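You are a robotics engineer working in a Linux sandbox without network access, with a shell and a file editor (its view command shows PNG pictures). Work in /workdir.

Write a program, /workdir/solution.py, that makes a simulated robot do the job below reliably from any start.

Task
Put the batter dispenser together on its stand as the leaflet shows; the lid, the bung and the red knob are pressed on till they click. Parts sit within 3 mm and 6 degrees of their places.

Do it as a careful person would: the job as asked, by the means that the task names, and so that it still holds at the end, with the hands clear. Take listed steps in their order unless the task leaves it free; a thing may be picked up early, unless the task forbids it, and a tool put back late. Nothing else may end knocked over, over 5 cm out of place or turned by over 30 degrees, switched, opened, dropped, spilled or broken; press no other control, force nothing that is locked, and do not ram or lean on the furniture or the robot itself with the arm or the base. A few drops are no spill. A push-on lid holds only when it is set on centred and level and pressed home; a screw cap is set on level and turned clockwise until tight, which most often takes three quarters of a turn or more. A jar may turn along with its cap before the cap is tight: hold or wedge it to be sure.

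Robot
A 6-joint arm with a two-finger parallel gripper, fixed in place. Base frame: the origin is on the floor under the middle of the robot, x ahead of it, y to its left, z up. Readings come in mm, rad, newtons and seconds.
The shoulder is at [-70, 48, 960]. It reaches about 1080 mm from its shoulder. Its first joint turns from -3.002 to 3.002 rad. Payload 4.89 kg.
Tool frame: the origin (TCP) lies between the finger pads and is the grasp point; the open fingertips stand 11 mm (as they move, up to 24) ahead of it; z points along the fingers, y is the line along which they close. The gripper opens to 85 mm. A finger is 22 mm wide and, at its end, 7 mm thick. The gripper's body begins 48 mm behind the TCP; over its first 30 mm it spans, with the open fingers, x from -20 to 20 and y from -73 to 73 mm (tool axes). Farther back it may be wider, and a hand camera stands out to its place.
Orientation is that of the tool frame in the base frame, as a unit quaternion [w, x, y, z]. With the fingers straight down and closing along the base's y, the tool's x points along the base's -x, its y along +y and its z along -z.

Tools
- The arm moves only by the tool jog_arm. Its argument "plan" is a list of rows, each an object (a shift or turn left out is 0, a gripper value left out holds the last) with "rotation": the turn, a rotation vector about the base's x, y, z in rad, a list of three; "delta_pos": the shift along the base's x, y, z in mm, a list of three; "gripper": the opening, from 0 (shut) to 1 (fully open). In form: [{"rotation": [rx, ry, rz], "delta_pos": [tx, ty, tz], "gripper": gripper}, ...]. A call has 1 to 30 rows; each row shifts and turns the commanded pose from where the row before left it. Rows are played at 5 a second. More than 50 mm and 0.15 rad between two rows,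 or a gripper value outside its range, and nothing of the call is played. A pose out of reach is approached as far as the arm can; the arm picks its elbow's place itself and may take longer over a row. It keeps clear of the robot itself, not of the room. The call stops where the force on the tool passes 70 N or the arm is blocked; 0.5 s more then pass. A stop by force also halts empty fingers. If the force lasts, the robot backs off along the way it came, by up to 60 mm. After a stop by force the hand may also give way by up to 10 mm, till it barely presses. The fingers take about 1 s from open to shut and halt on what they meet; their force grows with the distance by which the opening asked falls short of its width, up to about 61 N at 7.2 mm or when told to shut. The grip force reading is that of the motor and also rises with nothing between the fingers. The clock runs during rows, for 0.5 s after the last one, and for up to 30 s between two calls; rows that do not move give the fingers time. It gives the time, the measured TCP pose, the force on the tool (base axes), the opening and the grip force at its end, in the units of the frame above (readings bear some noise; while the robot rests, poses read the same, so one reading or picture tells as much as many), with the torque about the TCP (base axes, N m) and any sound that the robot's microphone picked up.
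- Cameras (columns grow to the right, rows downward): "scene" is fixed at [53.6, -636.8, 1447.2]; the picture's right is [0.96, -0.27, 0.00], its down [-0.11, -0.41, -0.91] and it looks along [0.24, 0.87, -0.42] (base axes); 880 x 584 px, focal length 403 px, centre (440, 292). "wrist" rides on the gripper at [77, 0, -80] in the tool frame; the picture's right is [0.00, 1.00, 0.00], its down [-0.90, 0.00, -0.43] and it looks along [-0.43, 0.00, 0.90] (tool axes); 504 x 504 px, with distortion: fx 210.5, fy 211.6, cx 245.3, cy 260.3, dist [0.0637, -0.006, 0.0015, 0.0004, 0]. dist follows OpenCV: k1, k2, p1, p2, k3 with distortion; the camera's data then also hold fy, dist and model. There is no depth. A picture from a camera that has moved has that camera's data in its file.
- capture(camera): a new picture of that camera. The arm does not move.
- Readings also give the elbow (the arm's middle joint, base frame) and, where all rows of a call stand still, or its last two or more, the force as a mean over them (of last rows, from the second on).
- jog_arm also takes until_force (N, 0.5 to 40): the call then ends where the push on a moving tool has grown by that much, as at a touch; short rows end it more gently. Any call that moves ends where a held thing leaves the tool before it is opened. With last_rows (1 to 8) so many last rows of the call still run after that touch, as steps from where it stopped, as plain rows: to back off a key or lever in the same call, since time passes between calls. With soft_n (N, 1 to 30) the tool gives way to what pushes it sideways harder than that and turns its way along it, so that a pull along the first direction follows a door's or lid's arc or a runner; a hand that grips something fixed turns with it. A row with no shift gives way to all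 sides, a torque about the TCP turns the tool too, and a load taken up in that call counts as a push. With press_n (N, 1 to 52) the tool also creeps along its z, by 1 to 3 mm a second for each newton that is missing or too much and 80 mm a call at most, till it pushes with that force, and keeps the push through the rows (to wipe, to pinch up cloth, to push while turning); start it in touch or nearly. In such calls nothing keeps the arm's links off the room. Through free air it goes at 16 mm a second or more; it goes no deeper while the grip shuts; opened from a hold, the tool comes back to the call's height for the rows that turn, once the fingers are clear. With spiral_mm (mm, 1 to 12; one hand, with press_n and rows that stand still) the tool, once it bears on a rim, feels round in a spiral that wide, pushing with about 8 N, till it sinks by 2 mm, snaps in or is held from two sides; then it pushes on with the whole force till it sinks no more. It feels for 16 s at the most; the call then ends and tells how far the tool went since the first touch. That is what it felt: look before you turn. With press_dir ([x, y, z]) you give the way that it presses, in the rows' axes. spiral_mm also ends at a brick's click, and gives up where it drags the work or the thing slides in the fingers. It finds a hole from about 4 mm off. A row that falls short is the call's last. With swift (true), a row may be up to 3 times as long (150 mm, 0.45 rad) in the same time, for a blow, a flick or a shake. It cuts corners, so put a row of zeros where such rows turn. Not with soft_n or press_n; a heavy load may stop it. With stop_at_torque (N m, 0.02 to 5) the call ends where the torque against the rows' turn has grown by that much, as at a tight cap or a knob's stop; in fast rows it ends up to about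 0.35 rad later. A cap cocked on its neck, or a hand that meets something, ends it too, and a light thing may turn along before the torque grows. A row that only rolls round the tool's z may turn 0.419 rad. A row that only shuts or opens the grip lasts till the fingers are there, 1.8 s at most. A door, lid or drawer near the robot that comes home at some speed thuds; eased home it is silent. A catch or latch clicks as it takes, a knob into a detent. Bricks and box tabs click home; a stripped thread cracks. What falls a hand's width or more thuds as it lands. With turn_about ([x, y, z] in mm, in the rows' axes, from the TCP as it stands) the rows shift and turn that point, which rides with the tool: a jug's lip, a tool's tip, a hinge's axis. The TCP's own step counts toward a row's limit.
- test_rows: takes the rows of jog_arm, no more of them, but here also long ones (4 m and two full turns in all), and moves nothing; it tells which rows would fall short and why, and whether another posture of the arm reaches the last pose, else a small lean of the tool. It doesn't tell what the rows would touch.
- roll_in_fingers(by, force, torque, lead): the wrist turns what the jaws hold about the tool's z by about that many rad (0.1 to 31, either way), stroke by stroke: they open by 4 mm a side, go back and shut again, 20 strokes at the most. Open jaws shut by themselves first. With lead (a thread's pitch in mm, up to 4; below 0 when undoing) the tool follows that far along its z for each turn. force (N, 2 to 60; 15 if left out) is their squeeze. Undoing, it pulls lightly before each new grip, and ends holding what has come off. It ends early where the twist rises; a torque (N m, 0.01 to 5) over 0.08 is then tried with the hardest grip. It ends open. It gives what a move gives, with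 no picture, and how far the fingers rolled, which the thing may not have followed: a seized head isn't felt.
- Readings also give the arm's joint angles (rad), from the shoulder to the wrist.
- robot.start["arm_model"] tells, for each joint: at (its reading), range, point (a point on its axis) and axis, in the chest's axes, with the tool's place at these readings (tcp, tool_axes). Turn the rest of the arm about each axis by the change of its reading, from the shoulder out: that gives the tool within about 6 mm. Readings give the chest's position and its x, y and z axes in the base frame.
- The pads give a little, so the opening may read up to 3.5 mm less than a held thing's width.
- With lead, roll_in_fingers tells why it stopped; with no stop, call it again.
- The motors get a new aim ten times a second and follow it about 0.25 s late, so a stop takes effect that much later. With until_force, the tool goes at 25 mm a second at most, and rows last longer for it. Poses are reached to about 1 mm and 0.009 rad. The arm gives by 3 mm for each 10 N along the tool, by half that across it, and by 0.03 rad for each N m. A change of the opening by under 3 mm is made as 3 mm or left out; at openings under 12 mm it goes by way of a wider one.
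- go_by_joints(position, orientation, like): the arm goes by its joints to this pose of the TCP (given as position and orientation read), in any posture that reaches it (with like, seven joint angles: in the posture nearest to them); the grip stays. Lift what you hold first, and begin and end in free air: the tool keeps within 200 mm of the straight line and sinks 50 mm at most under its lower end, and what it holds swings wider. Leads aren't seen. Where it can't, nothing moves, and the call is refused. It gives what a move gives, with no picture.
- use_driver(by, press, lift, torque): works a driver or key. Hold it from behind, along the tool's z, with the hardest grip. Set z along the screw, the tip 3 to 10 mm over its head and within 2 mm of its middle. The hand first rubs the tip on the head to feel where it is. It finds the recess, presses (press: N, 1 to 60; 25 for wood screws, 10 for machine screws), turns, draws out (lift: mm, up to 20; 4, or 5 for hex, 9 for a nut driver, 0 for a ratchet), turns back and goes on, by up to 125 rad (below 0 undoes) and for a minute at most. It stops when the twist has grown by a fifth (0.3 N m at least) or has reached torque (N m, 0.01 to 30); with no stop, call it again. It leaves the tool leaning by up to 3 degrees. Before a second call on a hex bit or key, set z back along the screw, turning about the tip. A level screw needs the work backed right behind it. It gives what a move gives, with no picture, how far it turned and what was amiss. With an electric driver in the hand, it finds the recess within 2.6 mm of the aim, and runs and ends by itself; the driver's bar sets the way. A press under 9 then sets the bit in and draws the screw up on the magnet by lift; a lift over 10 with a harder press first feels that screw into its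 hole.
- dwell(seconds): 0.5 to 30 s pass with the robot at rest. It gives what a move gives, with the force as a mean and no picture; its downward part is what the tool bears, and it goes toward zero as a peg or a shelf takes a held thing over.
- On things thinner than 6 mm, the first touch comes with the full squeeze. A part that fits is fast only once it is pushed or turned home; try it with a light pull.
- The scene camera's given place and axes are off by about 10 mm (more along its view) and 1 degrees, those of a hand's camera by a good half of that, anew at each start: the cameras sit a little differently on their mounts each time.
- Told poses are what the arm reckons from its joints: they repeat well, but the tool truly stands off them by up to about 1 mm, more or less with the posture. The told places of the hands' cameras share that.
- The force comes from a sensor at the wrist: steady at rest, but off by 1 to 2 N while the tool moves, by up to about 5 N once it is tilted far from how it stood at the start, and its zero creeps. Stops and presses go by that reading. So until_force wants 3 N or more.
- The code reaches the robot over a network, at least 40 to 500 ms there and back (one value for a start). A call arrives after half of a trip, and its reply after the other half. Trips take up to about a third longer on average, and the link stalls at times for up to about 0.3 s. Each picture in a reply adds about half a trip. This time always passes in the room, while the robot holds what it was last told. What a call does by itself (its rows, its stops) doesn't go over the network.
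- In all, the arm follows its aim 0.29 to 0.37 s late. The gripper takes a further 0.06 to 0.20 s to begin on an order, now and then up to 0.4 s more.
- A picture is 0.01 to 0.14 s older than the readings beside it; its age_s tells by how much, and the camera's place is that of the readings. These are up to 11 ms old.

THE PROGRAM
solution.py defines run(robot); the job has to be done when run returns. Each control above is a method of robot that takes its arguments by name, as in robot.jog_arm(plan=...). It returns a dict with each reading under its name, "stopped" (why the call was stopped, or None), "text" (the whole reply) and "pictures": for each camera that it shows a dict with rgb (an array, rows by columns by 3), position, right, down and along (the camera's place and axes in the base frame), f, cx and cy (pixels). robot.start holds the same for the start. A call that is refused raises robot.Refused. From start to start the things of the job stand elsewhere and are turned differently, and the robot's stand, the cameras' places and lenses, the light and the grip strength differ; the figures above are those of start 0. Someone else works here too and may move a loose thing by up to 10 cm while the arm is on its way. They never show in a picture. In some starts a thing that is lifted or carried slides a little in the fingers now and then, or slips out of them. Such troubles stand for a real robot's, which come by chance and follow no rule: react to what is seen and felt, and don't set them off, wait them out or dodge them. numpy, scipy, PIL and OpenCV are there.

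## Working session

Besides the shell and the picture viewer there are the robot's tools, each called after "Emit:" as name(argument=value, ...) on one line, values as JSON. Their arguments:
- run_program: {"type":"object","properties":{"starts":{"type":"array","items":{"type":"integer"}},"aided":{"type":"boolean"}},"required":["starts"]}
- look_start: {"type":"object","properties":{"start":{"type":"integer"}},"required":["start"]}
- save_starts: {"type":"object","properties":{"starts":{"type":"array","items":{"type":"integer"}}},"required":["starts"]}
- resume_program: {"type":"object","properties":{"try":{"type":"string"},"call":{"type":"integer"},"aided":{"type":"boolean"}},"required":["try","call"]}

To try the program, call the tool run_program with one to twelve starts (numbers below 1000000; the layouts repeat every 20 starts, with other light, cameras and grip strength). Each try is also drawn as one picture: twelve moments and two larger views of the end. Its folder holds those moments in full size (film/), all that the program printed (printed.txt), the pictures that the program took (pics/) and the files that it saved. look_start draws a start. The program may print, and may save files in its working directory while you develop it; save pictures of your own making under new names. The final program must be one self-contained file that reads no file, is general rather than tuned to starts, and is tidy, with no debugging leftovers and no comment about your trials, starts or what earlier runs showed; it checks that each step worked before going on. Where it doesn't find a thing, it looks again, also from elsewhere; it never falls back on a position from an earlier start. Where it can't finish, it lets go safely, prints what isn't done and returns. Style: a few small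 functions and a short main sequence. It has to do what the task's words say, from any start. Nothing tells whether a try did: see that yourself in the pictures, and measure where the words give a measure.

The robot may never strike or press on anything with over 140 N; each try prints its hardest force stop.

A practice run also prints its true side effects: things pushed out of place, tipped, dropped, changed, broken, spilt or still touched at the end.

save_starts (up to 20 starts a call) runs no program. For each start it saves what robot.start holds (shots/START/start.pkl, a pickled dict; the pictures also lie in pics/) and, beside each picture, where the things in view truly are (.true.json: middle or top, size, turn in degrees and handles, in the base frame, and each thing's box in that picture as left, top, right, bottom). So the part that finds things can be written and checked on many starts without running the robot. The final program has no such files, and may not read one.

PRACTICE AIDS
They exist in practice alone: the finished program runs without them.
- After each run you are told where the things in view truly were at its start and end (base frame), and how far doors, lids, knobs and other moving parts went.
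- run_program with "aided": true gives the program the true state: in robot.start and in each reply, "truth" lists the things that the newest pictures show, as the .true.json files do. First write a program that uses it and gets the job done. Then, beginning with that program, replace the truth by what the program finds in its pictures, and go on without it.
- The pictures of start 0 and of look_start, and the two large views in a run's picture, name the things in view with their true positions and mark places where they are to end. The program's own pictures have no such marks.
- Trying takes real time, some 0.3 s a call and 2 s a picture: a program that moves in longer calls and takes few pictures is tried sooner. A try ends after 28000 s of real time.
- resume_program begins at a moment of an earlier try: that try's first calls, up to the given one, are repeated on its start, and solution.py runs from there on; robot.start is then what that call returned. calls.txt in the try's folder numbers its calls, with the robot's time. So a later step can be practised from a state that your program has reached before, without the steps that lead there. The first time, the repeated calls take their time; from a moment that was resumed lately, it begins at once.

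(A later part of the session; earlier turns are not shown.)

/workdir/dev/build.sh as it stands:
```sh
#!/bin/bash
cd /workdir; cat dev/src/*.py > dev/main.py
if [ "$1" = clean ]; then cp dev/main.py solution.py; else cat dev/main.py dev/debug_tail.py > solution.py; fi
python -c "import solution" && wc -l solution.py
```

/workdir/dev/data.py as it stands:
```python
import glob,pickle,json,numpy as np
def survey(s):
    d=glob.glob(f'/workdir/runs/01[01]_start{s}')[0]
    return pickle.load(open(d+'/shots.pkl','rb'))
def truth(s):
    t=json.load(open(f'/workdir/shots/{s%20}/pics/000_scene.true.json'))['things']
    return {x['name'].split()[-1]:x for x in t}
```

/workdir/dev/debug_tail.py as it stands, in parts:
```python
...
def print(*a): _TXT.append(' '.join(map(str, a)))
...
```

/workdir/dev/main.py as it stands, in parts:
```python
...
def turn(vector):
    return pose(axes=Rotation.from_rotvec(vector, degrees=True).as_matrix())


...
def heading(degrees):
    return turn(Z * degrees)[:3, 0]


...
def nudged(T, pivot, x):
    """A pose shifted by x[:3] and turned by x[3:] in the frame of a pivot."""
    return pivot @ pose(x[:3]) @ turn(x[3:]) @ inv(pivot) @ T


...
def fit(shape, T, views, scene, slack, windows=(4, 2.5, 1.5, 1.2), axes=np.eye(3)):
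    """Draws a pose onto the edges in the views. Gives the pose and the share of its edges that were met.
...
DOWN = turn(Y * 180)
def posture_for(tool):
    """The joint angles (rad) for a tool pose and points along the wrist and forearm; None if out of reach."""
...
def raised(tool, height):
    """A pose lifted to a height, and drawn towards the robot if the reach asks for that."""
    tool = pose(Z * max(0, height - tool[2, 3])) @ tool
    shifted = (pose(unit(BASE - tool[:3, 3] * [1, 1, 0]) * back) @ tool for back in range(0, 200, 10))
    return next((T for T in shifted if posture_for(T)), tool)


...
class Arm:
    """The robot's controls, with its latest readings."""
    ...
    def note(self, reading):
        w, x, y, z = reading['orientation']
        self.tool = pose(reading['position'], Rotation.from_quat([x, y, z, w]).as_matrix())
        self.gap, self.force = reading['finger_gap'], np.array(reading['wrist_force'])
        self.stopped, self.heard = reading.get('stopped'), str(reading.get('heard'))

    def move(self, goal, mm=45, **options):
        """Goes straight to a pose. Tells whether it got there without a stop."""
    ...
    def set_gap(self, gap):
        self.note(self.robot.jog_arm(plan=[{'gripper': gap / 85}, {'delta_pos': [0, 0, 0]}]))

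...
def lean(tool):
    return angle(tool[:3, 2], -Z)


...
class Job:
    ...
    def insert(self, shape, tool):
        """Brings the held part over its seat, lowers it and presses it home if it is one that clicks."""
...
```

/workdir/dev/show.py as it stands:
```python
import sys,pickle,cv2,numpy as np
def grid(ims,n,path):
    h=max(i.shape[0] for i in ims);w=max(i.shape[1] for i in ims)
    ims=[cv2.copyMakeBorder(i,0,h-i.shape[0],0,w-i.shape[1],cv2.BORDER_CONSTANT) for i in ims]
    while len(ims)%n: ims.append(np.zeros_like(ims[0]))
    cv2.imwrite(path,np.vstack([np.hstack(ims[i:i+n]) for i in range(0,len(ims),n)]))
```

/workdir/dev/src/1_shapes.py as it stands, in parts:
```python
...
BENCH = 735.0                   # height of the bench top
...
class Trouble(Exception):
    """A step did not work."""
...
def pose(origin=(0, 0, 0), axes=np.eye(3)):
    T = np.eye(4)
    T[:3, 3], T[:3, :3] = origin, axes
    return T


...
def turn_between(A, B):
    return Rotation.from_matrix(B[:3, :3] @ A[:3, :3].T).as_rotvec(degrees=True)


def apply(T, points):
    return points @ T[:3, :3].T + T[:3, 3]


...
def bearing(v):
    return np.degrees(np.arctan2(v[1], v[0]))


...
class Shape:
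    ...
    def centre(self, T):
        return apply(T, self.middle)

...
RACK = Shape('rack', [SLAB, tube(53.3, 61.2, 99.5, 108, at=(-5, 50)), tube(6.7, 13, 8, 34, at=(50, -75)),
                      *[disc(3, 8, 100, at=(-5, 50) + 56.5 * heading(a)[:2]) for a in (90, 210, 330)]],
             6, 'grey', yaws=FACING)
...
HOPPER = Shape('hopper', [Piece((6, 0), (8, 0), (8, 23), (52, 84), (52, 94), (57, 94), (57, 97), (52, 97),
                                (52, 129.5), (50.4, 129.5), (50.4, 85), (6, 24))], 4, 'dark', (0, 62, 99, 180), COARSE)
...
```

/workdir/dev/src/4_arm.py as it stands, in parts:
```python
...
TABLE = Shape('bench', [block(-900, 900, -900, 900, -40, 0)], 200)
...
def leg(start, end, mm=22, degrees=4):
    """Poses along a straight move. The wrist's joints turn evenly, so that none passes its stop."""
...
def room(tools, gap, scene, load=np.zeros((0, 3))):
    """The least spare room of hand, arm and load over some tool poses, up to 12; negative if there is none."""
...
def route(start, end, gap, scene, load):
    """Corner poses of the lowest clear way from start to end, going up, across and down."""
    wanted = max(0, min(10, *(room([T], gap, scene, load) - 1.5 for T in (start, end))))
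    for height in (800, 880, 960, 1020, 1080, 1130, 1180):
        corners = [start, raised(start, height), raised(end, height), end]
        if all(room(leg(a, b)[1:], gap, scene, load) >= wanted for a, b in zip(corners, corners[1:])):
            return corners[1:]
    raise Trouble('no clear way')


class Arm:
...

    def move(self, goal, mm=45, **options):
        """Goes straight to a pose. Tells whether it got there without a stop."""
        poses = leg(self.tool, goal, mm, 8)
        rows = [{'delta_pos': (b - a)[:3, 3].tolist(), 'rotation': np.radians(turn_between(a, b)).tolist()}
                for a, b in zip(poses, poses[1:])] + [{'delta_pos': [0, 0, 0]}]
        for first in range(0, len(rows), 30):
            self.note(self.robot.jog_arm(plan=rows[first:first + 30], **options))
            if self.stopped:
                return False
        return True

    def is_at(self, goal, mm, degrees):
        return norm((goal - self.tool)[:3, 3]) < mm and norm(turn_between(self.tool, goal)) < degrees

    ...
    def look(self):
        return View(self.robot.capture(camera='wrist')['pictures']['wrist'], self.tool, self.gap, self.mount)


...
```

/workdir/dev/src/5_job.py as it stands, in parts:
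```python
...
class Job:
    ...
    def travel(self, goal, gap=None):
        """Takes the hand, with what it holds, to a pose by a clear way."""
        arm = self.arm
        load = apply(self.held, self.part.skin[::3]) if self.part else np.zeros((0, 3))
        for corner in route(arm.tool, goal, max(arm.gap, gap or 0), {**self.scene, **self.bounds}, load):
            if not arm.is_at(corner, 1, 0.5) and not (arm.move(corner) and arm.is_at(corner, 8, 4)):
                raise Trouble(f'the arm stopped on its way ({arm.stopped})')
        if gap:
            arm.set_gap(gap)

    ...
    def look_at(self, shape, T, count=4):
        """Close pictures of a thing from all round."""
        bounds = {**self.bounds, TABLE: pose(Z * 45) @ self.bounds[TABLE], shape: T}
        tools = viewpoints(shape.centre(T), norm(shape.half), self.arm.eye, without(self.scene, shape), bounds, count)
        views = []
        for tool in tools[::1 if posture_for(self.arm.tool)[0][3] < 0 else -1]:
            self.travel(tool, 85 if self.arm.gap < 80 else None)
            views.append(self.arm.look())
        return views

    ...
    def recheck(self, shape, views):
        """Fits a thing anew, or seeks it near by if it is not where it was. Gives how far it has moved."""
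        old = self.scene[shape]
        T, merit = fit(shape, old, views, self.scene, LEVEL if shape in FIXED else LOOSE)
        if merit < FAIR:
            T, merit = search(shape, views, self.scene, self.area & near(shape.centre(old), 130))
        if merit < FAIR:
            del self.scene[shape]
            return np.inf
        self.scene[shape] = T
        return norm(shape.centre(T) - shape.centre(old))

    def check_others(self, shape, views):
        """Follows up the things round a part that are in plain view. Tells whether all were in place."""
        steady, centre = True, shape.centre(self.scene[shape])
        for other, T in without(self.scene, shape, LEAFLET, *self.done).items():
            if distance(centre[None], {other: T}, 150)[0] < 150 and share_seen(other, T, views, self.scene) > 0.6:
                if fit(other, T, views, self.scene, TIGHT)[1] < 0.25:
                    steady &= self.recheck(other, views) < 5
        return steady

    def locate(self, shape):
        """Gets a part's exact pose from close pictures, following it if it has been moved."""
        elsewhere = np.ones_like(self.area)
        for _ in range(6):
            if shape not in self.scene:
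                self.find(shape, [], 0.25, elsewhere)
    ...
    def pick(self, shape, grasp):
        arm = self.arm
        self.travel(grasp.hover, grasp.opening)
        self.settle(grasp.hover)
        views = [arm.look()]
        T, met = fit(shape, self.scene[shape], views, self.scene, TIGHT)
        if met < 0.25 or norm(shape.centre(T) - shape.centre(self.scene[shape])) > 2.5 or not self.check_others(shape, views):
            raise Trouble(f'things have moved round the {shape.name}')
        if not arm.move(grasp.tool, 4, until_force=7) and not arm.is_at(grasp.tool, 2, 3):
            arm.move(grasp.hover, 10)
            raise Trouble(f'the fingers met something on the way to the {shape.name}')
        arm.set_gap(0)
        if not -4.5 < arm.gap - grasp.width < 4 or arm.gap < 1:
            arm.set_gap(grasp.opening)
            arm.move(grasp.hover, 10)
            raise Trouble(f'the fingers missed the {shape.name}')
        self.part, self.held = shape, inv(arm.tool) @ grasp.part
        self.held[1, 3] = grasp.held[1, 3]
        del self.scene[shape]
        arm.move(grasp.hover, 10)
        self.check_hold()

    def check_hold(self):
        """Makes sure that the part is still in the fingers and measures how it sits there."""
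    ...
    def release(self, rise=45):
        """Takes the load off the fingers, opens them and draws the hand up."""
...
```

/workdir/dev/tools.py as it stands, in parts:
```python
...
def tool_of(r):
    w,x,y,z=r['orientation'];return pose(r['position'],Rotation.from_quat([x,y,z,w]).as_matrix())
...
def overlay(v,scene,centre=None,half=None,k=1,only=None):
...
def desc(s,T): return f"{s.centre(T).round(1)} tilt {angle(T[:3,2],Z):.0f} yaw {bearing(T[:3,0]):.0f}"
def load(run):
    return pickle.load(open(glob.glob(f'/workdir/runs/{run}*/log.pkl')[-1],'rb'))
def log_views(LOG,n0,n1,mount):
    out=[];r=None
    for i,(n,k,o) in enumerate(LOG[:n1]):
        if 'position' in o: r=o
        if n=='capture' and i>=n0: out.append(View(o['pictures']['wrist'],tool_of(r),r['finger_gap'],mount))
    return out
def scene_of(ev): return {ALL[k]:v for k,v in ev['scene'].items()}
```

```bash
cd /workdir && cut -c1-220 runs/014_start43/dbg.txt; tail -22 runs/014_start43/calls.txt
```

```text
spot stand #15 [581.9, 535.2, 815.6] tilt 0.2 yaw 120.7 m=['sst38'] [10s]
calibrate  #15 [ 0.84 -4.35  8.32] [-0.24 -0.27  0.32] [581.0, 534.6, 815.6] tilt 0.1 yaw 120.7 m=['fst42', 'fst45', 'fst42'] [1s]
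calibrate  #15 [ 0.88 -4.19  8.38] [-0.22 -0.28  0.32] [581.0, 534.6, 815.5] tilt 0.1 yaw 120.7 m=['fst42', 'fst45', 'fst42'] [1s]
spot leaflet #15 [761.5, 719.7, 865.1] tilt 120.0 yaw -136.9 m=['sle84'] [2s]
spot hopper #15 [429.2, 710.4, 813.0] tilt 1.8 yaw 0.3 m=['sho56'] [4s]
spot rod #15 [386.8, 581.5, 834.4] tilt 0.2 yaw 0.1 m=['sro54'] [1s]
calibrate  #25 [ 0.77 -4.28  8.44] [-0.2  -0.23  0.3 ] [580.7, 534.6, 815.3] tilt 0.1 yaw 120.7 m=['fst43', 'fst44', 'fst43'] [3s]
spot rack #25 [399.5, 670.7, 789.2] tilt 0.0 yaw -42.0 m=['sra64'] [2s]
spot board #25 [713.9, 347.3, 749.3] tilt 0.0 yaw -48.7 m=['sbo70'] [1s]
spot hopper #25 [428.9, 710.1, 812.9] tilt 2.0 yaw 0.3 m=['sho60'] [2s]
spot rod #25 [386.7, 581.6, 834.2] tilt 0.2 yaw 0.1 m=['sro56'] [2s]
spot lid #25 [781.9, 318.9, 759.9] tilt 0.8 yaw 100.9 m=['sli58'] [5s]
spot knob #25 [592.6, 333.8, 756.9] tilt 4.1 yaw 0.3 m=['skn87'] [1s]
spot bar #25 [379.3, 641.6, 750.4] tilt 0.9 yaw -41.4 m=['sba78'] [2s]
spot bung #25 [686.4, 249.7, 755.8] tilt 3.7 yaw 0.2 m=['sbu70'] [3s]
spot spring #25  m=['ssp20'] [1s]
locate hopper #34 [429.5, 710.6, 812.8] tilt 0.4 yaw -0.1 | true [429.0, 711.0, 814.0] 0 -42.0 m=['fro64', 'fra64', 'fba61'] [6s]
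plan hopper #34 final True cost 0 pitch 0 lean 0->0 w3/17 to [554. 577. 936.] tilt 0 m=[] [1s]
      #38 t133.4 [380.0, 696.0, 928.0] F[-0.4, 0.1, -0.1] gap 17.2  
      #40 t137.7 [380.2, 696.2, 883.6] F[-1.0, 0.1, 0.4] gap 17.2  
check_hold hopper #43 slide [ 0.2  0.1 -0.3] [ 0.2 -0.7  0. ] gap 3.5 m=['fba77', 'fho44', 'fho53'] [0s]
pick hopper #43  m=[] [0s]
      #46 t149.7 [556.5, 577.5, 1031.2] F[-0.8, -0.4, -3.1] gap 3.5 stopped in row 4: the force on the tool  
the arm stopped on its way (stopped in row 4: the force on the tool passed its limit at 88 N (the readings are from after the stop); the commanded pose is now the measured one)
      #49 t156.0 [718.0, 489.5, 942.7] F[-5.6, 5.0, 31.3] gap 17.2  thud
the arm stopped on its way (None)
Not in place: hopper, rod, spring, lid, bung, bar, knob
end t=156.0 calls=49 cpu=52
28 104.0 s jog_arm
29 104.4 s capture
30 111.1 s jog_arm
31 111.5 s capture
32 116.4 s jog_arm
33 117.8 s jog_arm
34 118.2 s capture
35 128.4 s jog_arm
36 129.8 s jog_arm
37 132.0 s jog_arm
38 133.4 s jog_arm
39 133.8 s capture
40 137.7 s jog_arm
41 139.7 s jog_arm
42 141.9 s jog_arm
43 142.4 s capture
44 145.0 s jog_arm
45 148.0 s jog_arm
46 149.7 s jog_arm
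47 151.8 s jog_arm
48 154.0 s jog_arm
49 156.0 s jog_arm
```

View /workdir/runs/014_start43/film.png

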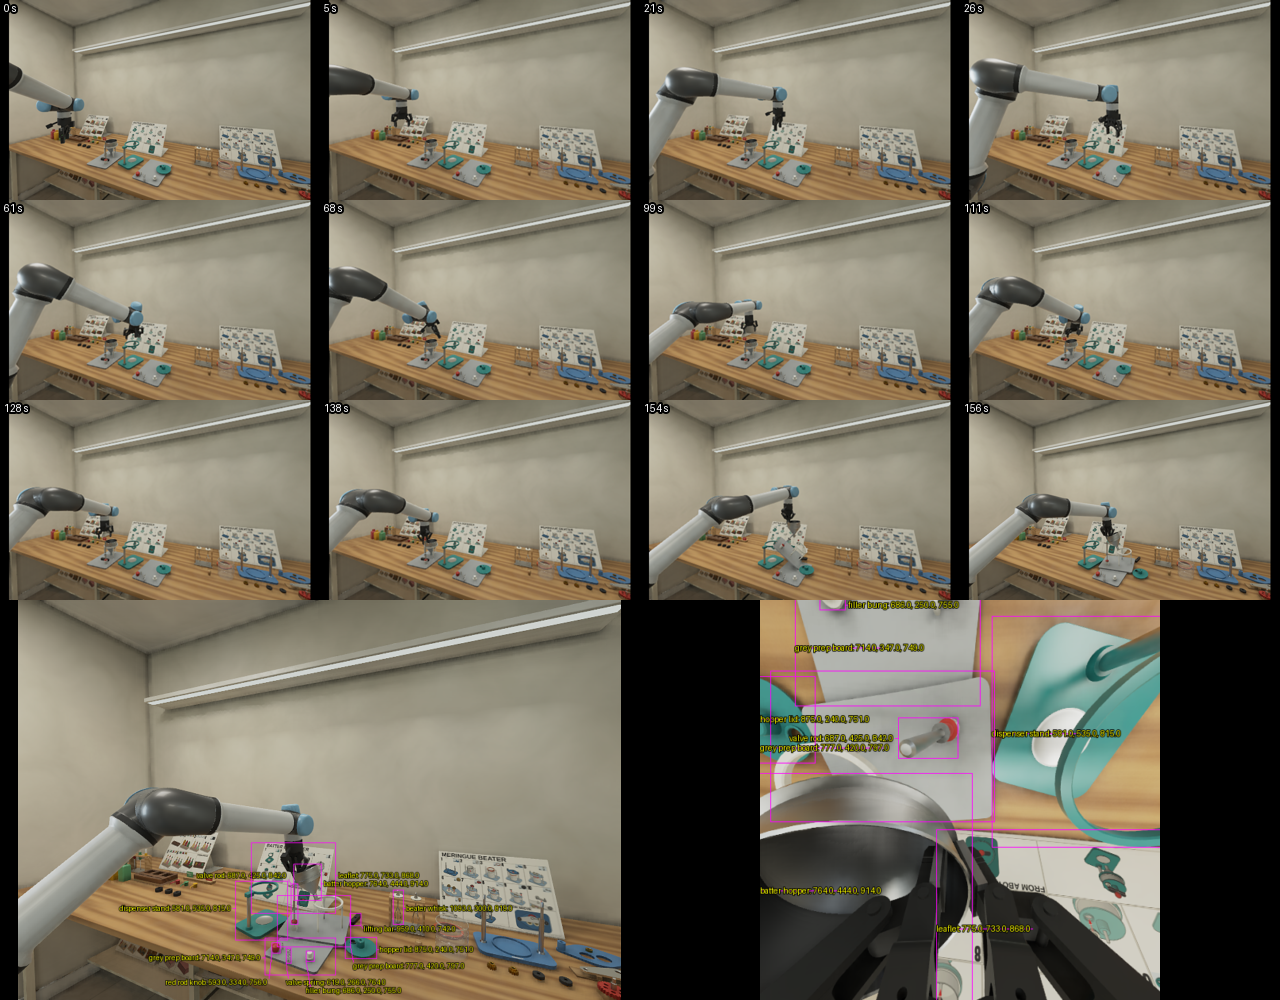

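```bash
cd /workdir && cat > tmp/l.py <<'E'
import sys;sys.path.insert(0,'dev')
from tools import *
st,LOG,EV=load(sys.argv[1])
for i in range(int(sys.argv[2]),int(sys.argv[3])+1):
    n,k,o=LOG[i-1]
    if 'position' in o: print(i,len(k.get('plan',[])),o['position'],f"lean {lean(tool_of(o)):.0f} yaw {bearing(tool_of(o)[:3,0]):.0f}",o['wrist_force'],o['ft_torque'],o['finger_gap'],str(o['stopped'] or '')[:60],o.get('heard') or '')
    else: print(i,n)
E
python tmp/l.py 014 38 49; python tmp/l.py 013 54 62; python - <<'E'
import sys;sys.path.insert(0,'dev')
from tools import *
st,LOG,EV=load('014');ev=[e for e in EV if e['name']=='pick'][0]
vs=log_views(LOG,38,49,ev['mount']);sc=scene_of(ev)
grid([overlay(v,sc,k=1.5) for v in vs],2,'tmp/o.png')
E
```

```text
38 2 [380.0, 696.0, 928.0] lean 0 yaw -73 [-0.4, 0.1, -0.1] [-0.01, -0.06, 0.0] 17.2  
39 capture
40 13 [380.2, 696.2, 883.6] lean 0 yaw -74 [-1.0, 0.1, 0.4] [-0.02, -0.15, 0.02] 17.2  
41 2 [380.2, 696.2, 883.7] lean 0 yaw -74 [-0.6, 0.4, 0.5] [0.01, -0.08, 0.01] 3.5  
42 6 [380.4, 696.6, 928.2] lean 0 yaw -73 [-0.9, -0.5, -7.4] [0.25, 0.08, -0.01] 3.5  
43 capture
44 5 [380.3, 697.2, 1080.3] lean 0 yaw -73 [-0.5, -0.1, -7.5] [0.17, 0.11, 0.0] 3.5  
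45 9 [555.1, 576.1, 1080.1] lean 0 yaw -134 [-1.6, -0.2, -7.2] [0.26, -0.23, -0.01] 3.5  
46 4 [556.5, 577.5, 1031.2] lean 1 yaw -134 [-0.8, -0.4, -3.1] [0.11, 0.08, 0.01] 3.5 stopped in row 4: the force on the tool passed its limit at  
47 3 [556.3, 577.7, 1079.4] lean 1 yaw -134 [-0.6, 0.0, -2.3] [0.08, -0.04, -0.01] 3.5  
48 6 [718.8, 486.4, 1080.0] lean 1 yaw -134 [-0.6, 0.0, -2.3] [0.06, -0.01, 0.01] 3.5  
49 5 [718.0, 489.5, 942.7] lean 5 yaw -134 [-5.6, 5.0, 31.3] [-1.37, -1.39, 0.01] 17.2  thud
54 2 [435.8, 762.1, 927.1] lean 1 yaw 172 [-0.5, -0.3, 0.0] [0.05, -0.08, 0.01] 17.2  
55 capture
56 13 [435.9, 762.3, 882.9] lean 1 yaw 172 [-1.0, -0.1, 0.4] [0.02, -0.14, 0.01] 17.2  
57 2 [435.9, 762.4, 883.0] lean 0 yaw 172 [-1.1, -0.2, 0.0] [0.15, -0.1, 0.03] 3.5  
58 6 [436.4, 762.3, 927.5] lean 1 yaw 172 [-0.9, -0.1, -2.6] [0.12, -0.15, -0.01] 3.5  
59 capture
60 5 [427.5, 744.0, 1080.3] lean 1 yaw 172 [-0.5, 0.2, -2.5] [0.06, -0.09, -0.01] 3.5  
61 12 [554.2, 576.5, 1080.1] lean 0 yaw -134 [-0.9, 0.0, -2.4] [0.07, -0.05, 0.01] 3.5  
62 4 [554.1, 576.5, 986.5] lean 0 yaw -134 [-0.5, 0.1, -2.3] [0.06, -0.01, 0.01] 3.5  
```

View /workdir/tmp/o.png

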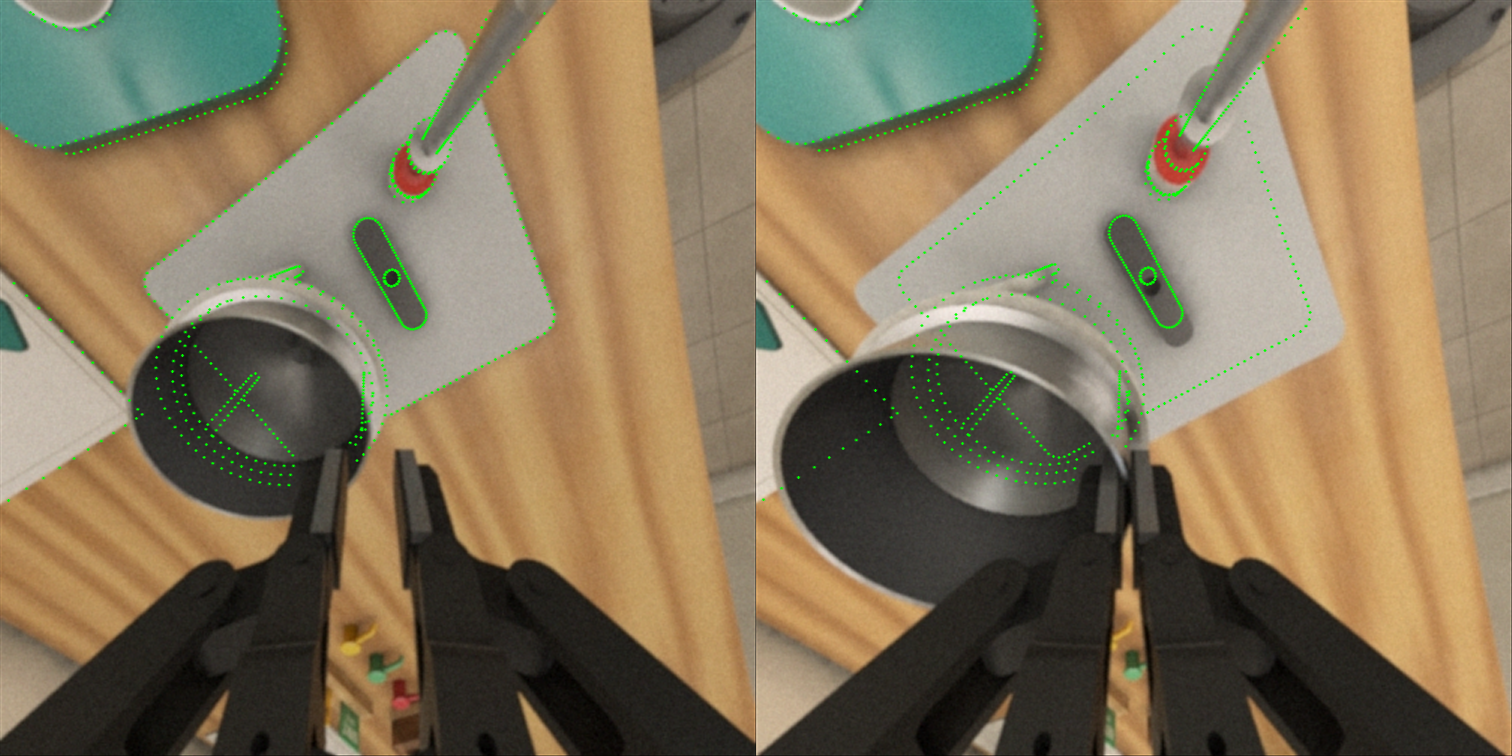

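```bash
cd /workdir && python - <<'E'
import sys;sys.path.insert(0,'dev')
from tools import *
st,LOG,EV=load('014');ev=[e for e in EV if e['name']=='pick'][0]
vs=log_views(LOG,38,49,ev['mount']);sc=scene_of(ev)
H=ev['tool']@ev['held']
T,m=fit(RACK,pose(Z*40)@sc[RACK],vs[1:2],{HOPPER:H},(5,5,10,6,6,3),(14,12,9,7,5,4,3,2.5,1.5,1.2))
print(desc(RACK,T),m,turn_between(sc[RACK],T).round(1),'ring top in hopper frame',apply(inv(H)@T,np.array([-5,50,108.])).round(1))
print(desc(HOPPER,H))
for i in (38,40,42,43,44):
    o=LOG[i-1][2]
    if 'truth' in o: print(i,[(x['name'][-8:],x['centre'],x['tilt'],x['yaw']) for x in o['truth'] if x['name'].split()[-1] in('hopper','board','rod')])
st,LOG,EV=load('013')
for i in (55,59):
    o=LOG[i-1][2]
    if 'truth' in o: print(i,[(x['name'][-8:],x['centre'],x['tilt'],x['yaw']) for x in o['truth'] if x['name'].split()[-1] in('hopper','board','rod')])
sc[RACK]=T;sc[HOPPER]=H
cv2.imwrite('tmp/o.png',np.hstack([overlay(vs[1],sc,HOPPER.centre(H)+Z*20,110,4),overlay(vs[1],{},HOPPER.centre(H)+Z*20,110,4)]))
E
```

```text
[399.6 671.9 832.5] tilt 1 yaw -42 0.5965678765280206 [0.5 0.3 0.5] ring top in hopper frame [ 1.  -0.7 94.2]
[428.8 711.4 857.3] tilt 1 yaw 107
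38 [('r hopper', [429.0, 711.0, 814.0], 0, -42.0), ('alve rod', [387.0, 581.0, 834.0], 0, -42.0), ('ep board', [400.0, 671.0, 789.0], 0, -42.0)]
40 [('r hopper', [429.0, 711.0, 814.0], 0, -42.0), ('alve rod', [387.0, 581.0, 834.0], 0, -42.0), ('ep board', [400.0, 671.0, 789.0], 0, -42.0)]
42 [('r hopper', [429.0, 711.0, 858.0], 1, -43.0), ('alve rod', [388.0, 582.0, 876.0], 1, -42.0), ('ep board', [400.0, 672.0, 832.0], 1, -42.0)]
43 [('r hopper', [429.0, 711.0, 858.0], 1, -43.0), ('alve rod', [388.0, 582.0, 876.0], 1, -42.0), ('ep board', [400.0, 672.0, 832.0], 1, -42.0)]
44 [('r hopper', [429.0, 712.0, 1010.0], 1, -43.0), ('alve rod', [388.0, 583.0, 1027.0], 1, -42.0), ('ep board', [400.0, 673.0, 984.0], 1, -42.0)]
55 [('r hopper', [429.0, 711.0, 814.0], 0, -42.0), ('alve rod', [387.0, 581.0, 834.0], 0, -42.0), ('ep board', [400.0, 671.0, 789.0], 0, -42.0)]
59 [('r hopper', [430.0, 712.0, 859.0], 1, -43.0), ('alve rod', [387.0, 584.0, 834.0], 0, -42.0), ('ep board', [400.0, 674.0, 789.0], 0, -42.0)]
```

```bash
cd /workdir && cat > tmp/exp1.py <<'E'

def run(robot):
    arm=Arm(robot);out=[]
    c=np.array([429.,711,0])
    def tr():
        o=robot.capture(camera='wrist')
        return [(x['centre'],x['tilt']) for x in o['truth'] if x['name'].split()[-1] in('hopper','board')][:2]
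    for side in (196.5,82):
        G=pose(c+51*heading(side)+Z*883.6)@turn(Z*(side-90))@DOWN
        if not posture_for(G) or abs(posture_for(G)[0][3])>1.7: G=G@turn(Z*180)
        arm.move(raised(arm.tool,1060));arm.move(raised(G,1060));arm.set_gap(17);arm.move(pose(Z*40)@G);arm.move(G,4,until_force=7);arm.set_gap(0)
        out.append(f'side {side} {arm.force} {tr()}')
        for d in [(0,0)]+[1.0*heading(a)[:2] for a in range(0,360,45)]+[(0,0)]+[2.0*heading(a)[:2] for a in range(0,360,90)]:
            S=pose([*d,0])@G
            arm.move(S);p0=arm.tool[:3,3]-G[:3,3];f0=arm.force
            arm.move(pose(Z*12)@S,5);f1=arm.force;p1=arm.tool[:3,3]-G[:3,3]
            arm.move(S,5)
            out.append(f'{np.round(d,1)} at {p0.round(1)} F{f0} up {p1.round(1)} F{f1}')
        arm.move(G);out.append(str(tr()));arm.set_gap(17);arm.move(pose(Z*60)@G)
    open('dbg.txt','w').write('\n'.join(out)+'\n')
E
cat dev/main.py tmp/exp1.py > solution.py
```

```text
(no output)
```

Emit:
run_program(starts=[43], aided=true)

```text
start 43: the program ran to its end; ended at 185 s after 106 calls; force stops 0; side effects: none; picture: runs/015_start43/film.png
truly, at the start (base frame, mm): dispenser stand middle [581.0, 535.0, 815.0], turned 121.0 degrees; batter hopper middle [429.0, 711.0, 814.0], turned -42.0 degrees; valve rod middle [387.0, 581.0, 834.0], turned -42.0 degrees; valve spring middle [619.0, 266.0, 764.0], turned -5.0 degrees; lifting bar middle [379.0, 642.0, 750.0], turned -41.0 degrees; hopper lid middle [781.0, 319.0, 759.0], turned 100.0 degrees; filler bung middle [686.0, 250.0, 755.0], turned -49.0 degrees; red rod knob middle [592.0, 334.0, 756.0], turned -76.0 degrees; grey prep board middle [400.0, 671.0, 789.0], turned -42.0 degrees
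truly, at the end (base frame, mm): dispenser stand middle [581.0, 535.0, 815.0], turned 121.0 degrees; batter hopper middle [429.0, 711.0, 814.0], turned -42.0 degrees; valve rod middle [386.0, 580.0, 834.0], turned -43.0 degrees; valve spring middle [619.0, 266.0, 764.0], turned -5.0 degrees; lifting bar middle [380.0, 642.0, 750.0], turned -41.0 degrees; hopper lid middle [781.0, 319.0, 759.0], turned 100.0 degrees; filler bung middle [686.0, 250.0, 755.0], turned -49.0 degrees; red rod knob middle [592.0, 334.0, 756.0], turned -76.0 degrees; grey prep board middle [400.0, 670.0, 789.0], turned -42.0 degrees; leaflet middle [775.0, 733.0, 868.0], turned -47.0 degrees; pump collar middle [209.0, 1007.0, 744.0], turned -45.0 degrees; yellow pump head middle [282.0, 1075.0, 747.0], turned -33.0 degrees; red name card middle [363.0, 1129.0, 763.0], turned -45.0 degrees
```

```bash
cd /workdir && cat runs/015*/dbg.txt
```

```text
side 196.5 [-0.6  0.2  0.1] [([429.0, 710.0, 814.0], 0), ([400.0, 671.0, 789.0], 0)]
[0 0] at [-0. -0.  0.] F[-0.4 -0.1  0.2] up [-0.3  0.6 11.2] F[-0.2  0.3 -7.6]
[1. 0.] at [ 0.3 -0.1  1.1] F[-0.5 -0.4 -2.9] up [ 0.9 -0.3 10.4] F[-0.7 -0.1 -7.6]
[0.7 0.7] at [0.7 0.9 0.4] F[-1.1  0.9 -1.6] up [ 0.9  0.9 10.3] F[-0.6  0.1 -7.6]
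[0. 1.] at [-0.1  0.7  0.1] F[-0.8 -0.1 -2. ] up [-0.6  0.8 11. ] F[-0.4  0.1 -2.3]
[-0.7  0.7] at [-0.6  0.6  0.2] F[-0.6  0.7 -0.1] up [-1.   0.7  8.9] F[-1.   0.1 -6.9]
[-1.  0.] at [-1.1 -0.3  1. ] F[-0.2  1.3 -2.8] up [-0.9 -0.  12.1] F[-0.4 -0.1 -7.4]
[-0.7 -0.7] at [-0.9 -0.7 -0.1] F[-1.2  1.7 -0.6] up [-0.  -1.4  9.6] F[-0.4 -0.4 -7.4]
[-0. -1.] at [-0.4 -0.8  0.6] F[-0.6  1.3 -1. ] up [ 0.2 -1.3  9.8] F[-0.6  0.  -7.3]
[ 0.7 -0.7] at [ 0.1 -1.   1.3] F[-0.8  0.   0.4] up [ 0.8 -0.7 11.2] F[-0.9  0.1 -1.8]
[0 0] at [ 0.5 -0.3  0.1] F[1.1 0.2 3.1] up [-0.3  0.3 10.6] F[-0.9  0.  -2. ]
[2. 0.] at [ 1.2 -0.4  0.8] F[-2.5 -0.3  3.2] up [3.2 0.2 9.9] F[-1.5  0.3 -2.3]
[0. 2.] at [0.6 1.7 0.9] F[ 0.4 -2.4  2.2] up [-0.9  2.1 10.7] F[-0.4 -0.5 -2.2]
[-2.  0.] at [-1.5  0.4  0.7] F[0.7 2.3 2.1] up [-2.3 -0.5  9.1] F[-0.7 -0.1 -7.5]
[-0. -2.] at [-0.3 -1.1  0.9] F[-1.6  1.9 -0.6] up [ 0.8 -1.7 11.1] F[-0.8 -0.3 -2.6]
[([429.0, 710.0, 814.0], 0), ([399.0, 669.0, 789.0], 0)]
side 82 [-1.5 -1.   0.1] [([429.0, 711.0, 814.0], 0), ([400.0, 670.0, 789.0], 0)]
[0 0] at [0.4 0.6 0.2] F[-1.8 -1.2 -0.2] up [ 0.1 -0.1 11.5] F[-0.7 -0.4 -5.7]
[1. 0.] at [ 0.5 -0.   0.1] F[-1.  -0.6  0.1] up [ 0.6  0.2 10.6] F[-0.4 -0.4 -6. ]
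[0.7 0.7] at [1.  1.2 0.5] F[-0.2 -0.3 -1.8] up [ 0.6  0.4 10.5] F[-0.7  0.2 -7.1]
[0. 1.] at [-0.1  0.6  0.2] F[ 0.7 -1.  -0.7] up [-0.2  0.8 10.1] F[-0.5  0.  -2.9]
[-0.7  0.7] at [-0.2  0.6  0.9] F[1.3 2.4 3.5] up [-1.6  0.6  9.8] F[-0.8  0.1 -2.5]
[-1.  0.] at [-0.8  0.2  0. ] F[-0.2  0.4 -0.6] up [-1.1 -0.1 11.1] F[-0.5 -0.2 -2.4]
[-0.7 -0.7] at [-0.7 -0.5  0.1] F[-1.2 -0.2  0.6] up [-1.  -1.  11.7] F[-1.1 -0.1 -2.1]
[-0. -1.] at [ 0.3 -0.4  0.1] F[-2.   1.2 -1.3] up [ 0.4 -2.  12.4] F[-0.8 -0.2 -2.2]
[ 0.7 -0.7] at [ 0.7 -0.9  0.6] F[1.  0.2 1.6] up [ 0.9  0.4 10.4] F[-0.7 -0.2 -7.1]
[0 0] at [-0.2 -0.7  1. ] F[ 0.  -0.7  2. ] up [0.3 1.1 9.1] F[-0.4 -0.3 -7.1]
[2. 0.] at [ 2.3 -0.2  1.1] F[-0.6  0.4 -1.4] up [ 1.1  0.3 10.4] F[-0.4  0.1 -2.2]
[0. 2.] at [1.1 1.  1. ] F[ 2.1 -0.4  2.8] up [-2.   2.6 10. ] F[-0.4  0.1 -2.2]
[-2.  0.] at [-1.6 -0.3  0.2] F[ 0.1  1.3 -0.6] up [-2.3  0.5 10.7] F[-0.6 -0.5 -7.2]
[-0. -2.] at [-0.7 -2.1  0.2] F[-1.1  1.6 -0.5] up [ 0.3 -2.  10.4] F[-0.7  0.3 -2.4]
[([429.0, 711.0, 814.0], 0), ([400.0, 669.0, 789.0], 0)]
```

```bash
cd /workdir && cat > tmp/exp1.py <<'E'

def run(robot):
    arm=Arm(robot);out={}
    def tr():
        o=robot.capture(camera='wrist')
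        return {x['name'].split()[-1]:x for x in o['truth'] if x['name'].split()[-1] in('hopper',)}
    t={x['name'].split()[-1]:x for x in robot.start['truth']}
    c=np.array([*t['hopper']['centre'][:2],0.]);yaw=t['hopper']['yaw'];far=heading(yaw+90)
    def path(poses):
        poses=[arm.tool]+poses
        rows=[{'delta_pos':(b-a)[:3,3].tolist(),'rotation':np.radians(turn_between(a,b)).tolist()} for a,b in zip(poses,poses[1:])]+[{'delta_pos':[0,0,0]}]
        arm.note(robot.jog_arm(plan=rows))
    def S(name,G):
        P=pose(c+Z*839);n=lambda x:nudged(G,P,np.array(x,float))
        if name=='straight': return [n([0,0,z,0,0,0]) for z in (4.5,9,13)]
        if name=='far': return [n([*(far*1.5)[:2],z,0,0,0]) for z in (0,0,4.5,9,13)]
        if name=='near': return [n([*(far*-1.5)[:2],z,0,0,0]) for z in (0,0,4.5,9,13)]
        if name=='circle': return [n([*(heading(90*k)*2)[:2],0.55*k,0,0,0]) for k in range(1,22)]+[n([0,0,13,0,0,0])]
        if name=='rock': return [n([0,0,0.55*k,*(heading(90*k)*2)[:2],0]) for k in range(1,22)]+[n([0,0,13,0,0,0])]
        if name=='twist': return [n([0,0,1.2*k,0,0,1.5*k]) for k in range(1,12)]
        if name=='tiltfar': return [n([0,0,z,*(np.cross(Z,far)*2.5)[:2],0]) for z in (2,2,5,9,13)]
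        if name=='tiltnear': return [n([0,0,z,*(np.cross(Z,far)*-2.5)[:2],0]) for z in (2,2,5,9,13)]
    for side in (196,82,140,20,250,320):
        G=pose(c+51*heading(side)+Z*883.6)@turn(Z*(side-90))@DOWN
        if not posture_for(G) or abs(posture_for(G)[0][3])>1.6: G=G@turn(Z*180)
        R=pose(axes=G[:3,:3])
        arm.move(raised(arm.tool,1060));arm.move(raised(G,1060));arm.set_gap(17);arm.move(pose(Z*40)@G)
        for name in 'straight far near circle rock twist tiltfar tiltnear'.split():
            h=tr()['hopper'];c=np.array([*h['centre'][:2],0.]);G=pose(c+51*heading(side)+Z*883.6)@R
            arm.move(G,10);arm.set_gap(0);G=arm.tool
            path(S(name,G));out.setdefault(name,[]).append(float(arm.force[2]))
            arm.move(G,5);arm.set_gap(17)
        arm.move(pose(Z*60)@G)
    open('dbg.txt','w').write('\n'.join(f'{k:9} {v}' for k,v in out.items())+'\n')
E
cat dev/main.py tmp/exp1.py > solution.py
```

```text
(no output)
```

Emit:
run_program(starts=[43,47], aided=true)

```text
start 43: the program ran to its end; ended at 592 s after 318 calls; force stops 0; side effects: none; picture: runs/016_start43/film.png
truly, at the start (base frame, mm): dispenser stand middle [581.0, 535.0, 815.0], turned 121.0 degrees; batter hopper middle [429.0, 711.0, 814.0], turned -42.0 degrees; valve rod middle [387.0, 581.0, 834.0], turned -42.0 degrees; valve spring middle [619.0, 266.0, 764.0], turned -5.0 degrees; lifting bar middle [379.0, 642.0, 750.0], turned -41.0 degrees; hopper lid middle [781.0, 319.0, 759.0], turned 100.0 degrees; filler bung middle [686.0, 250.0, 755.0], turned -49.0 degrees; red rod knob middle [592.0, 334.0, 756.0], turned -76.0 degrees; grey prep board middle [400.0, 671.0, 789.0], turned -42.0 degrees
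truly, at the end (base frame, mm): dispenser stand middle [581.0, 535.0, 815.0], turned 121.0 degrees; batter hopper middle [429.0, 719.0, 814.0], turned -37.0 degrees; valve rod middle [384.0, 590.0, 834.0], turned -44.0 degrees; valve spring middle [619.0, 266.0, 764.0], turned -5.0 degrees; lifting bar middle [378.0, 653.0, 750.0], turned -40.0 degrees; hopper lid middle [781.0, 319.0, 759.0], turned 100.0 degrees; filler bung middle [686.0, 250.0, 755.0], turned -49.0 degrees; red rod knob middle [592.0, 334.0, 756.0], turned -76.0 degrees; grey prep board middle [398.0, 679.0, 789.0], turned -42.0 degrees; leaflet middle [775.0, 733.0, 868.0], turned -47.0 degrees

start 47: the program ran to its end; ended at 470 s after 318 calls; force stops 0; side effects: none; picture: runs/016_start47/film.png
truly, at the start (base frame, mm): dispenser stand middle [591.0, 522.0, 815.0], turned -47.0 degrees; batter hopper middle [440.0, 704.0, 814.0], turned -51.0 degrees; valve rod middle [378.0, 582.0, 834.0], turned -51.0 degrees; valve spring middle [679.0, 223.0, 764.0], turned -121.0 degrees; lifting bar middle [247.0, 670.0, 750.0], turned -58.0 degrees; hopper lid middle [754.0, 425.0, 759.0], turned -90.0 degrees; filler bung middle [585.0, 351.0, 755.0], turned 99.0 degrees; red rod knob middle [853.0, 251.0, 749.0], turned -109.0 degrees; grey prep board middle [404.0, 669.0, 789.0], turned -51.0 degrees
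truly, at the end (base frame, mm): dispenser stand middle [591.0, 522.0, 815.0], turned -47.0 degrees; batter hopper middle [402.0, 733.0, 814.0], turned -54.0 degrees; valve rod middle [372.0, 600.0, 834.0], turned -36.0 degrees; valve spring middle [679.0, 223.0, 764.0], turned -121.0 degrees; lifting bar middle [203.0, 686.0, 742.0], turned -81.0 degrees; hopper lid middle [754.0, 425.0, 759.0], turned -90.0 degrees; filler bung middle [585.0, 351.0, 755.0], turned 99.0 degrees; red rod knob middle [853.0, 251.0, 749.0], turned -109.0 degrees; grey prep board middle [377.0, 690.0, 789.0], turned -37.0 degrees; leaflet middle [754.0, 795.0, 868.0], turned -58.0 degrees; pump collar middle [209.0, 1007.0, 744.0], turned -45.0 degrees
```

```bash
cd /workdir && cat runs/016*/dbg.txt
```

```text
straight  [-7.7, -2.3, -2.3, -2.4, -2.2, -2.4]
far       [-7.6, -2.7, -2.3, -6.0, -2.2, -1.8]
near      [-7.4, -2.6, -6.7, -2.2, -2.3, -2.6]
circle    [-2.2, -2.5, -2.1, -2.4, -2.1, -2.0]
rock      [-2.2, -2.0, -2.2, -2.1, -1.9, -1.9]
twist     [-2.0, -2.1, -2.4, -2.2, -2.2, -2.2]
tiltfar   [-2.8, -2.5, -2.5, -2.2, -2.2, -2.4]
tiltnear  [-2.6, -2.3, -1.9, -2.3, -2.1, -2.2]
straight  [-2.8, -2.4, -2.6, -2.8, -7.6, -2.5]
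far       [-2.6, -2.5, -2.7, -2.5, -2.8, -7.8]
near      [-7.8, -3.0, -2.4, -2.7, -7.9, -2.5]
circle    [-2.3, -2.2, -2.2, -2.5, -7.8, -2.1]
rock      [-2.6, -2.4, -2.6, -2.5, -2.6, -2.4]
twist     [-2.5, -2.7, -2.3, -2.3, -2.6, -2.5]
tiltfar   [-2.4, -2.4, -2.4, -2.9, -2.4, -2.7]
tiltnear  [-2.7, -2.9, -2.8, -3.1, -2.7, -2.8]
```

```bash
cd /workdir
python - <<'E'
p='dev/src/4_arm.py';s=open(p).read()
a=s.index("    def move(self, goal");b=s.index("    def is_at(")
s=s[:a]+'''    def follow(self, poses, **options):
        """Goes through some poses, a row for each. Tells whether it got there without a stop."""
        rows = [{'delta_pos': (b - a)[:3, 3].tolist(), 'rotation': np.radians(turn_between(a, b)).tolist()}
                for a, b in zip([self.tool, *poses], [*poses, poses[-1]])]
        for first in range(0, len(rows), 30):
            self.note(self.robot.jog_arm(plan=rows[first:first + 30], **options))
            if self.stopped:
                return False
        return True

    def move(self, goal, mm=35, **options):
        return self.follow(leg(self.tool, goal, mm, 8)[1:], **options)

'''+s[b:]
s=s.replace('''    for height in (800, 880, 960, 1020, 1080, 1130, 1180):
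        corners = [start, raised(start, height), raised(end, height), end]
        if all(room(leg(a, b)[1:], gap, scene, load) >= wanted for a, b in zip(corners, corners[1:])):
            return corners[1:]
''','''    for height in range(800, 1201, 40):
        up, over = raised(start, height), raised(end, height)
        legs = [(pose(Z * -20) @ up, pose(Z * -20) @ over), (start, up), (up, over), (over, end)]
        if all(room(leg(a, b)[1:], gap, scene, load) >= wanted for a, b in legs):
            return up, over, end
''')
open(p,'w').write(s)
p='dev/src/5_job.py';s=open(p).read()
s=s.replace('''            if not arm.is_at(corner, 1, 0.5) and not (arm.move(corner) and arm.is_at(corner, 8, 4)):
''','''            guard = {'until_force': 8} if corner is goal else {}
            if not arm.is_at(corner, 3, 1.5) and not (arm.move(corner, **guard) and arm.is_at(corner, 8, 4)):
''')
s=s.replace('''        bounds = {**self.bounds, TABLE: pose(Z * 45) @ self.bounds[TABLE], shape: T}
''','''        top = max(45, apply(T, shape.skin)[:, 2].max() - BENCH)
        bounds = {**self.bounds, TABLE: pose(Z * top) @ self.bounds[TABLE]}
''')
s=s.replace('''        views = [arm.look()]
        T, met = fit(shape, self.scene[shape], views''','''        views, empty = [arm.look()], arm.force[2]
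        T, met = fit(shape, self.scene[shape], views''')
s=s.replace('''        del self.scene[shape]
        arm.move(grasp.hover, 10)
        self.check_hold()
''','''        del self.scene[shape]
        if shape is HOPPER:
            self.ease_out(empty)
        arm.move(grasp.hover, 10)
        self.check_hold()

    def ease_out(self, empty):
        """Rocks the hopper out of the rack's ring, where it may stick. The load tells if the rack comes along."""
        arm = self.arm
        start, ring = arm.tool, pose(apply(arm.tool @ self.held, Z * 90))
        for degrees in (2, -2.5, 3, -3.5, 2, -3):
            rocking = [nudged(start, ring, [0, 0, 0.7 * k, *heading(90 * k) * degrees]) for k in range(1, 17)]
            arm.follow(rocking + [pose(Z * 13) @ start])
            if empty - arm.force[2] < 4.2:
                return
            arm.move(start, 5)
        self.release()
        raise Trouble('the hopper sticks in the rack')
''')
open(p,'w').write(s)
E
dev/build.sh
```

```text
1127 solution.py
```

Emit:
run_program(starts=[43], aided=true)

```text
start 43: the program ran to its end; ended at 454 s after 154 calls; force stops 0; side effects: none; picture: runs/017_start43/film.png
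truly, at the start (base frame, mm): dispenser stand middle [581.0, 535.0, 815.0], turned 121.0 degrees; batter hopper middle [429.0, 711.0, 814.0], turned -42.0 degrees; valve rod middle [387.0, 581.0, 834.0], turned -42.0 degrees; valve spring middle [619.0, 266.0, 764.0], turned -5.0 degrees; lifting bar middle [379.0, 642.0, 750.0], turned -41.0 degrees; hopper lid middle [781.0, 319.0, 759.0], turned 100.0 degrees; filler bung middle [686.0, 250.0, 755.0], turned -49.0 degrees; red rod knob middle [592.0, 334.0, 756.0], turned -76.0 degrees; grey prep board middle [400.0, 671.0, 789.0], turned -42.0 degrees
truly, at the end (base frame, mm): dispenser stand middle [581.0, 535.0, 815.0], turned 121.0 degrees; batter hopper middle [590.0, 541.0, 866.0], turned 8.0 degrees; valve rod middle [590.0, 540.0, 894.0], turned -1.0 degrees; lifting bar middle [379.0, 643.0, 750.0], turned -41.0 degrees; hopper lid middle [699.0, 417.0, 759.0], turned 108.0 degrees; filler bung middle [686.0, 250.0, 755.0], turned -49.0 degrees; red rod knob middle [592.0, 334.0, 756.0], turned -76.0 degrees; grey prep board middle [714.0, 347.0, 749.0], turned -49.0 degrees; beater whisk middle [1093.0, 300.0, 819.0], turned -45.0 degrees; whisk rack middle [1117.0, 276.0, 800.0], turned -45.0 degrees; wooden crank knob middle [1061.0, 156.0, 753.0], turned -45.0 degrees; beater whisk middle [1141.0, 252.0, 819.0], turned -45.0 degrees; leaflet middle [775.0, 733.0, 868.0], turned -47.0 degrees; beater jar middle [1153.0, 99.0, 791.0], turned -45.0 degrees
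Not in place: lid, bung, bar, knob end t=453.6 calls=154 cpu=69
```

```bash
cd /workdir; cut -c1-200 runs/017*/dbg.txt | tail -n +16 | grep -v '^      #.* $'
```

```text
spot spring #21  m=['ssp25'] [1s]
locate hopper #29 [429.5, 710.8, 812.6] tilt 0.6 yaw -0.1 | true [429.0, 711.0, 814.0] 0 -42.0 m=['fro65', 'fra61', 'fba64'] [6s]
plan hopper #29 final True cost 1 pitch 0 lean 1->0 w3/17 to [554. 576. 936.] tilt 0 m=[] [1s]
check_hold hopper #38 slide [0.3 0.2 3.5] [ 0.3 -0.1  0. ] gap 3.3 m=['fho44', 'fho32', 'fho53'] [0s]
pick hopper #38  m=[] [0s]
check_hold hopper #42 slide [-0.2  0.2  5.5] [-0.6 -0.3 -0. ] gap 3.3 m=['fho28', 'fho55'] [0s]
insert hopper #46  m=[] [0s]
inspect hopper #53 [590.7, 541.4, 864.9] tilt 0.6 yaw 165.7 | true [591.0, 541.0, 866.0] 0 8.0 off [ 1.4 -0.2 -0.9] m=['fst67', 'fho60'] [1s]
locate rod #61 [386.6, 582.1, 834.0] tilt 0.1 yaw 0.3 | true [387.0, 582.0, 834.0] 0 -42.0 m=['fst59', 'fra62', 'fba72'] [2s]
plan rod #61 final True cost 0 pitch 0 lean 0->0 w8/22 to [591. 541. 986.] tilt 0 m=[] [0s]
check_hold rod #70 slide [-0.7  0.4 -0.1] [ 0.2 -0.4 -0.1] gap 7.9 m=['fba71', 'fro62', 'fro61'] [0s]
pick rod #70  m=[] [0s]
check_hold rod #74 slide [ 0.3 -0.   0.5] [-0.   0.4 -0. ] gap 7.9 m=['fro59', 'fro59'] [0s]
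insert rod #78  m=[] [0s]
inspect rod #85 [590.0, 541.0, 894.1] tilt 0.2 yaw 31.7 | true [590.0, 541.0, 894.0] 0 -2.0 off [0.9 0.6 1. ] m=['fst70', 'fro36'] [1s]
spot spring #97 [618.8, 264.8, 764.9] tilt 0.3 yaw -0.6 m=['ssp43'] [1s]
locate spring #105 [619.2, 265.9, 764.4] tilt 0.0 yaw 1.9 | true [619.0, 266.0, 764.0] 0 -5.0 m=['fli55', 'fkn65', 'fbu58'] [5s]
plan spring #105 final True cost 11 pitch 0 lean 0->0 w16/30 to [591. 541. 945.] tilt 0 m=[] [3s]
check_hold spring #114 slide [-3.2  0.  -1.1] [-0.3 -4.2 -0.3] gap 15.6 m=['fbu69', 'fsp52', 'fsp52'] [0s]
pick spring #114  m=[] [0s]
check_hold spring #118 slide [-0.4 -0.1  0.1] [-0.2  1.5  0.1] gap 15.2 m=['fsp49', 'fsp49'] [0s]
check_hold spring #122 slide [1.  0.  1.2] [-0.2  1.5 -0.4] gap 15.2 m=['fsp44', 'fsp44'] [0s]
insert spring #127  m=[] [1s]
inspect spring #134 [589.3, 540.2, 909.9] tilt 0.6 yaw 151.2 | true [590.0, 539.0, 908.0] 0 -134.0 off [0.5 1.6 2.4] m=['fst59', 'fsp43'] [1s]
locate lid #142 [781.3, 319.0, 759.9] tilt 0.1 yaw 99.7 | true [781.0, 319.0, 759.0] 0 100.0 m=['rli60', 'fbo81', 'fbu55'] [3s]
plan lid #142 final True cost 0 pitch 0 lean 0->0 w27/41 to [591. 541. 961.] tilt 0 m=[] [0s]
check_hold lid #151 slide [ 0.1  0.3 -0.2] [ 0.1  0.1 -0.2] gap 27.9 m=['fbu60', 'fli50', 'fli50'] [0s]
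pick lid #151  m=[] [1s]
      #153 t450.3 [673.4, 444.8, 1080.0] F[-0.4, -0.9, 0.1] gap 0.0 stopped in row 6: the held thing left th thud
the arm stopped on its way (stopped in row 6: the held thing left the tool; the commanded pose is now the measured one)
the lid slipped out
Not in place: lid, bung, bar, knob
end t=453.6 calls=154 cpu=69
```

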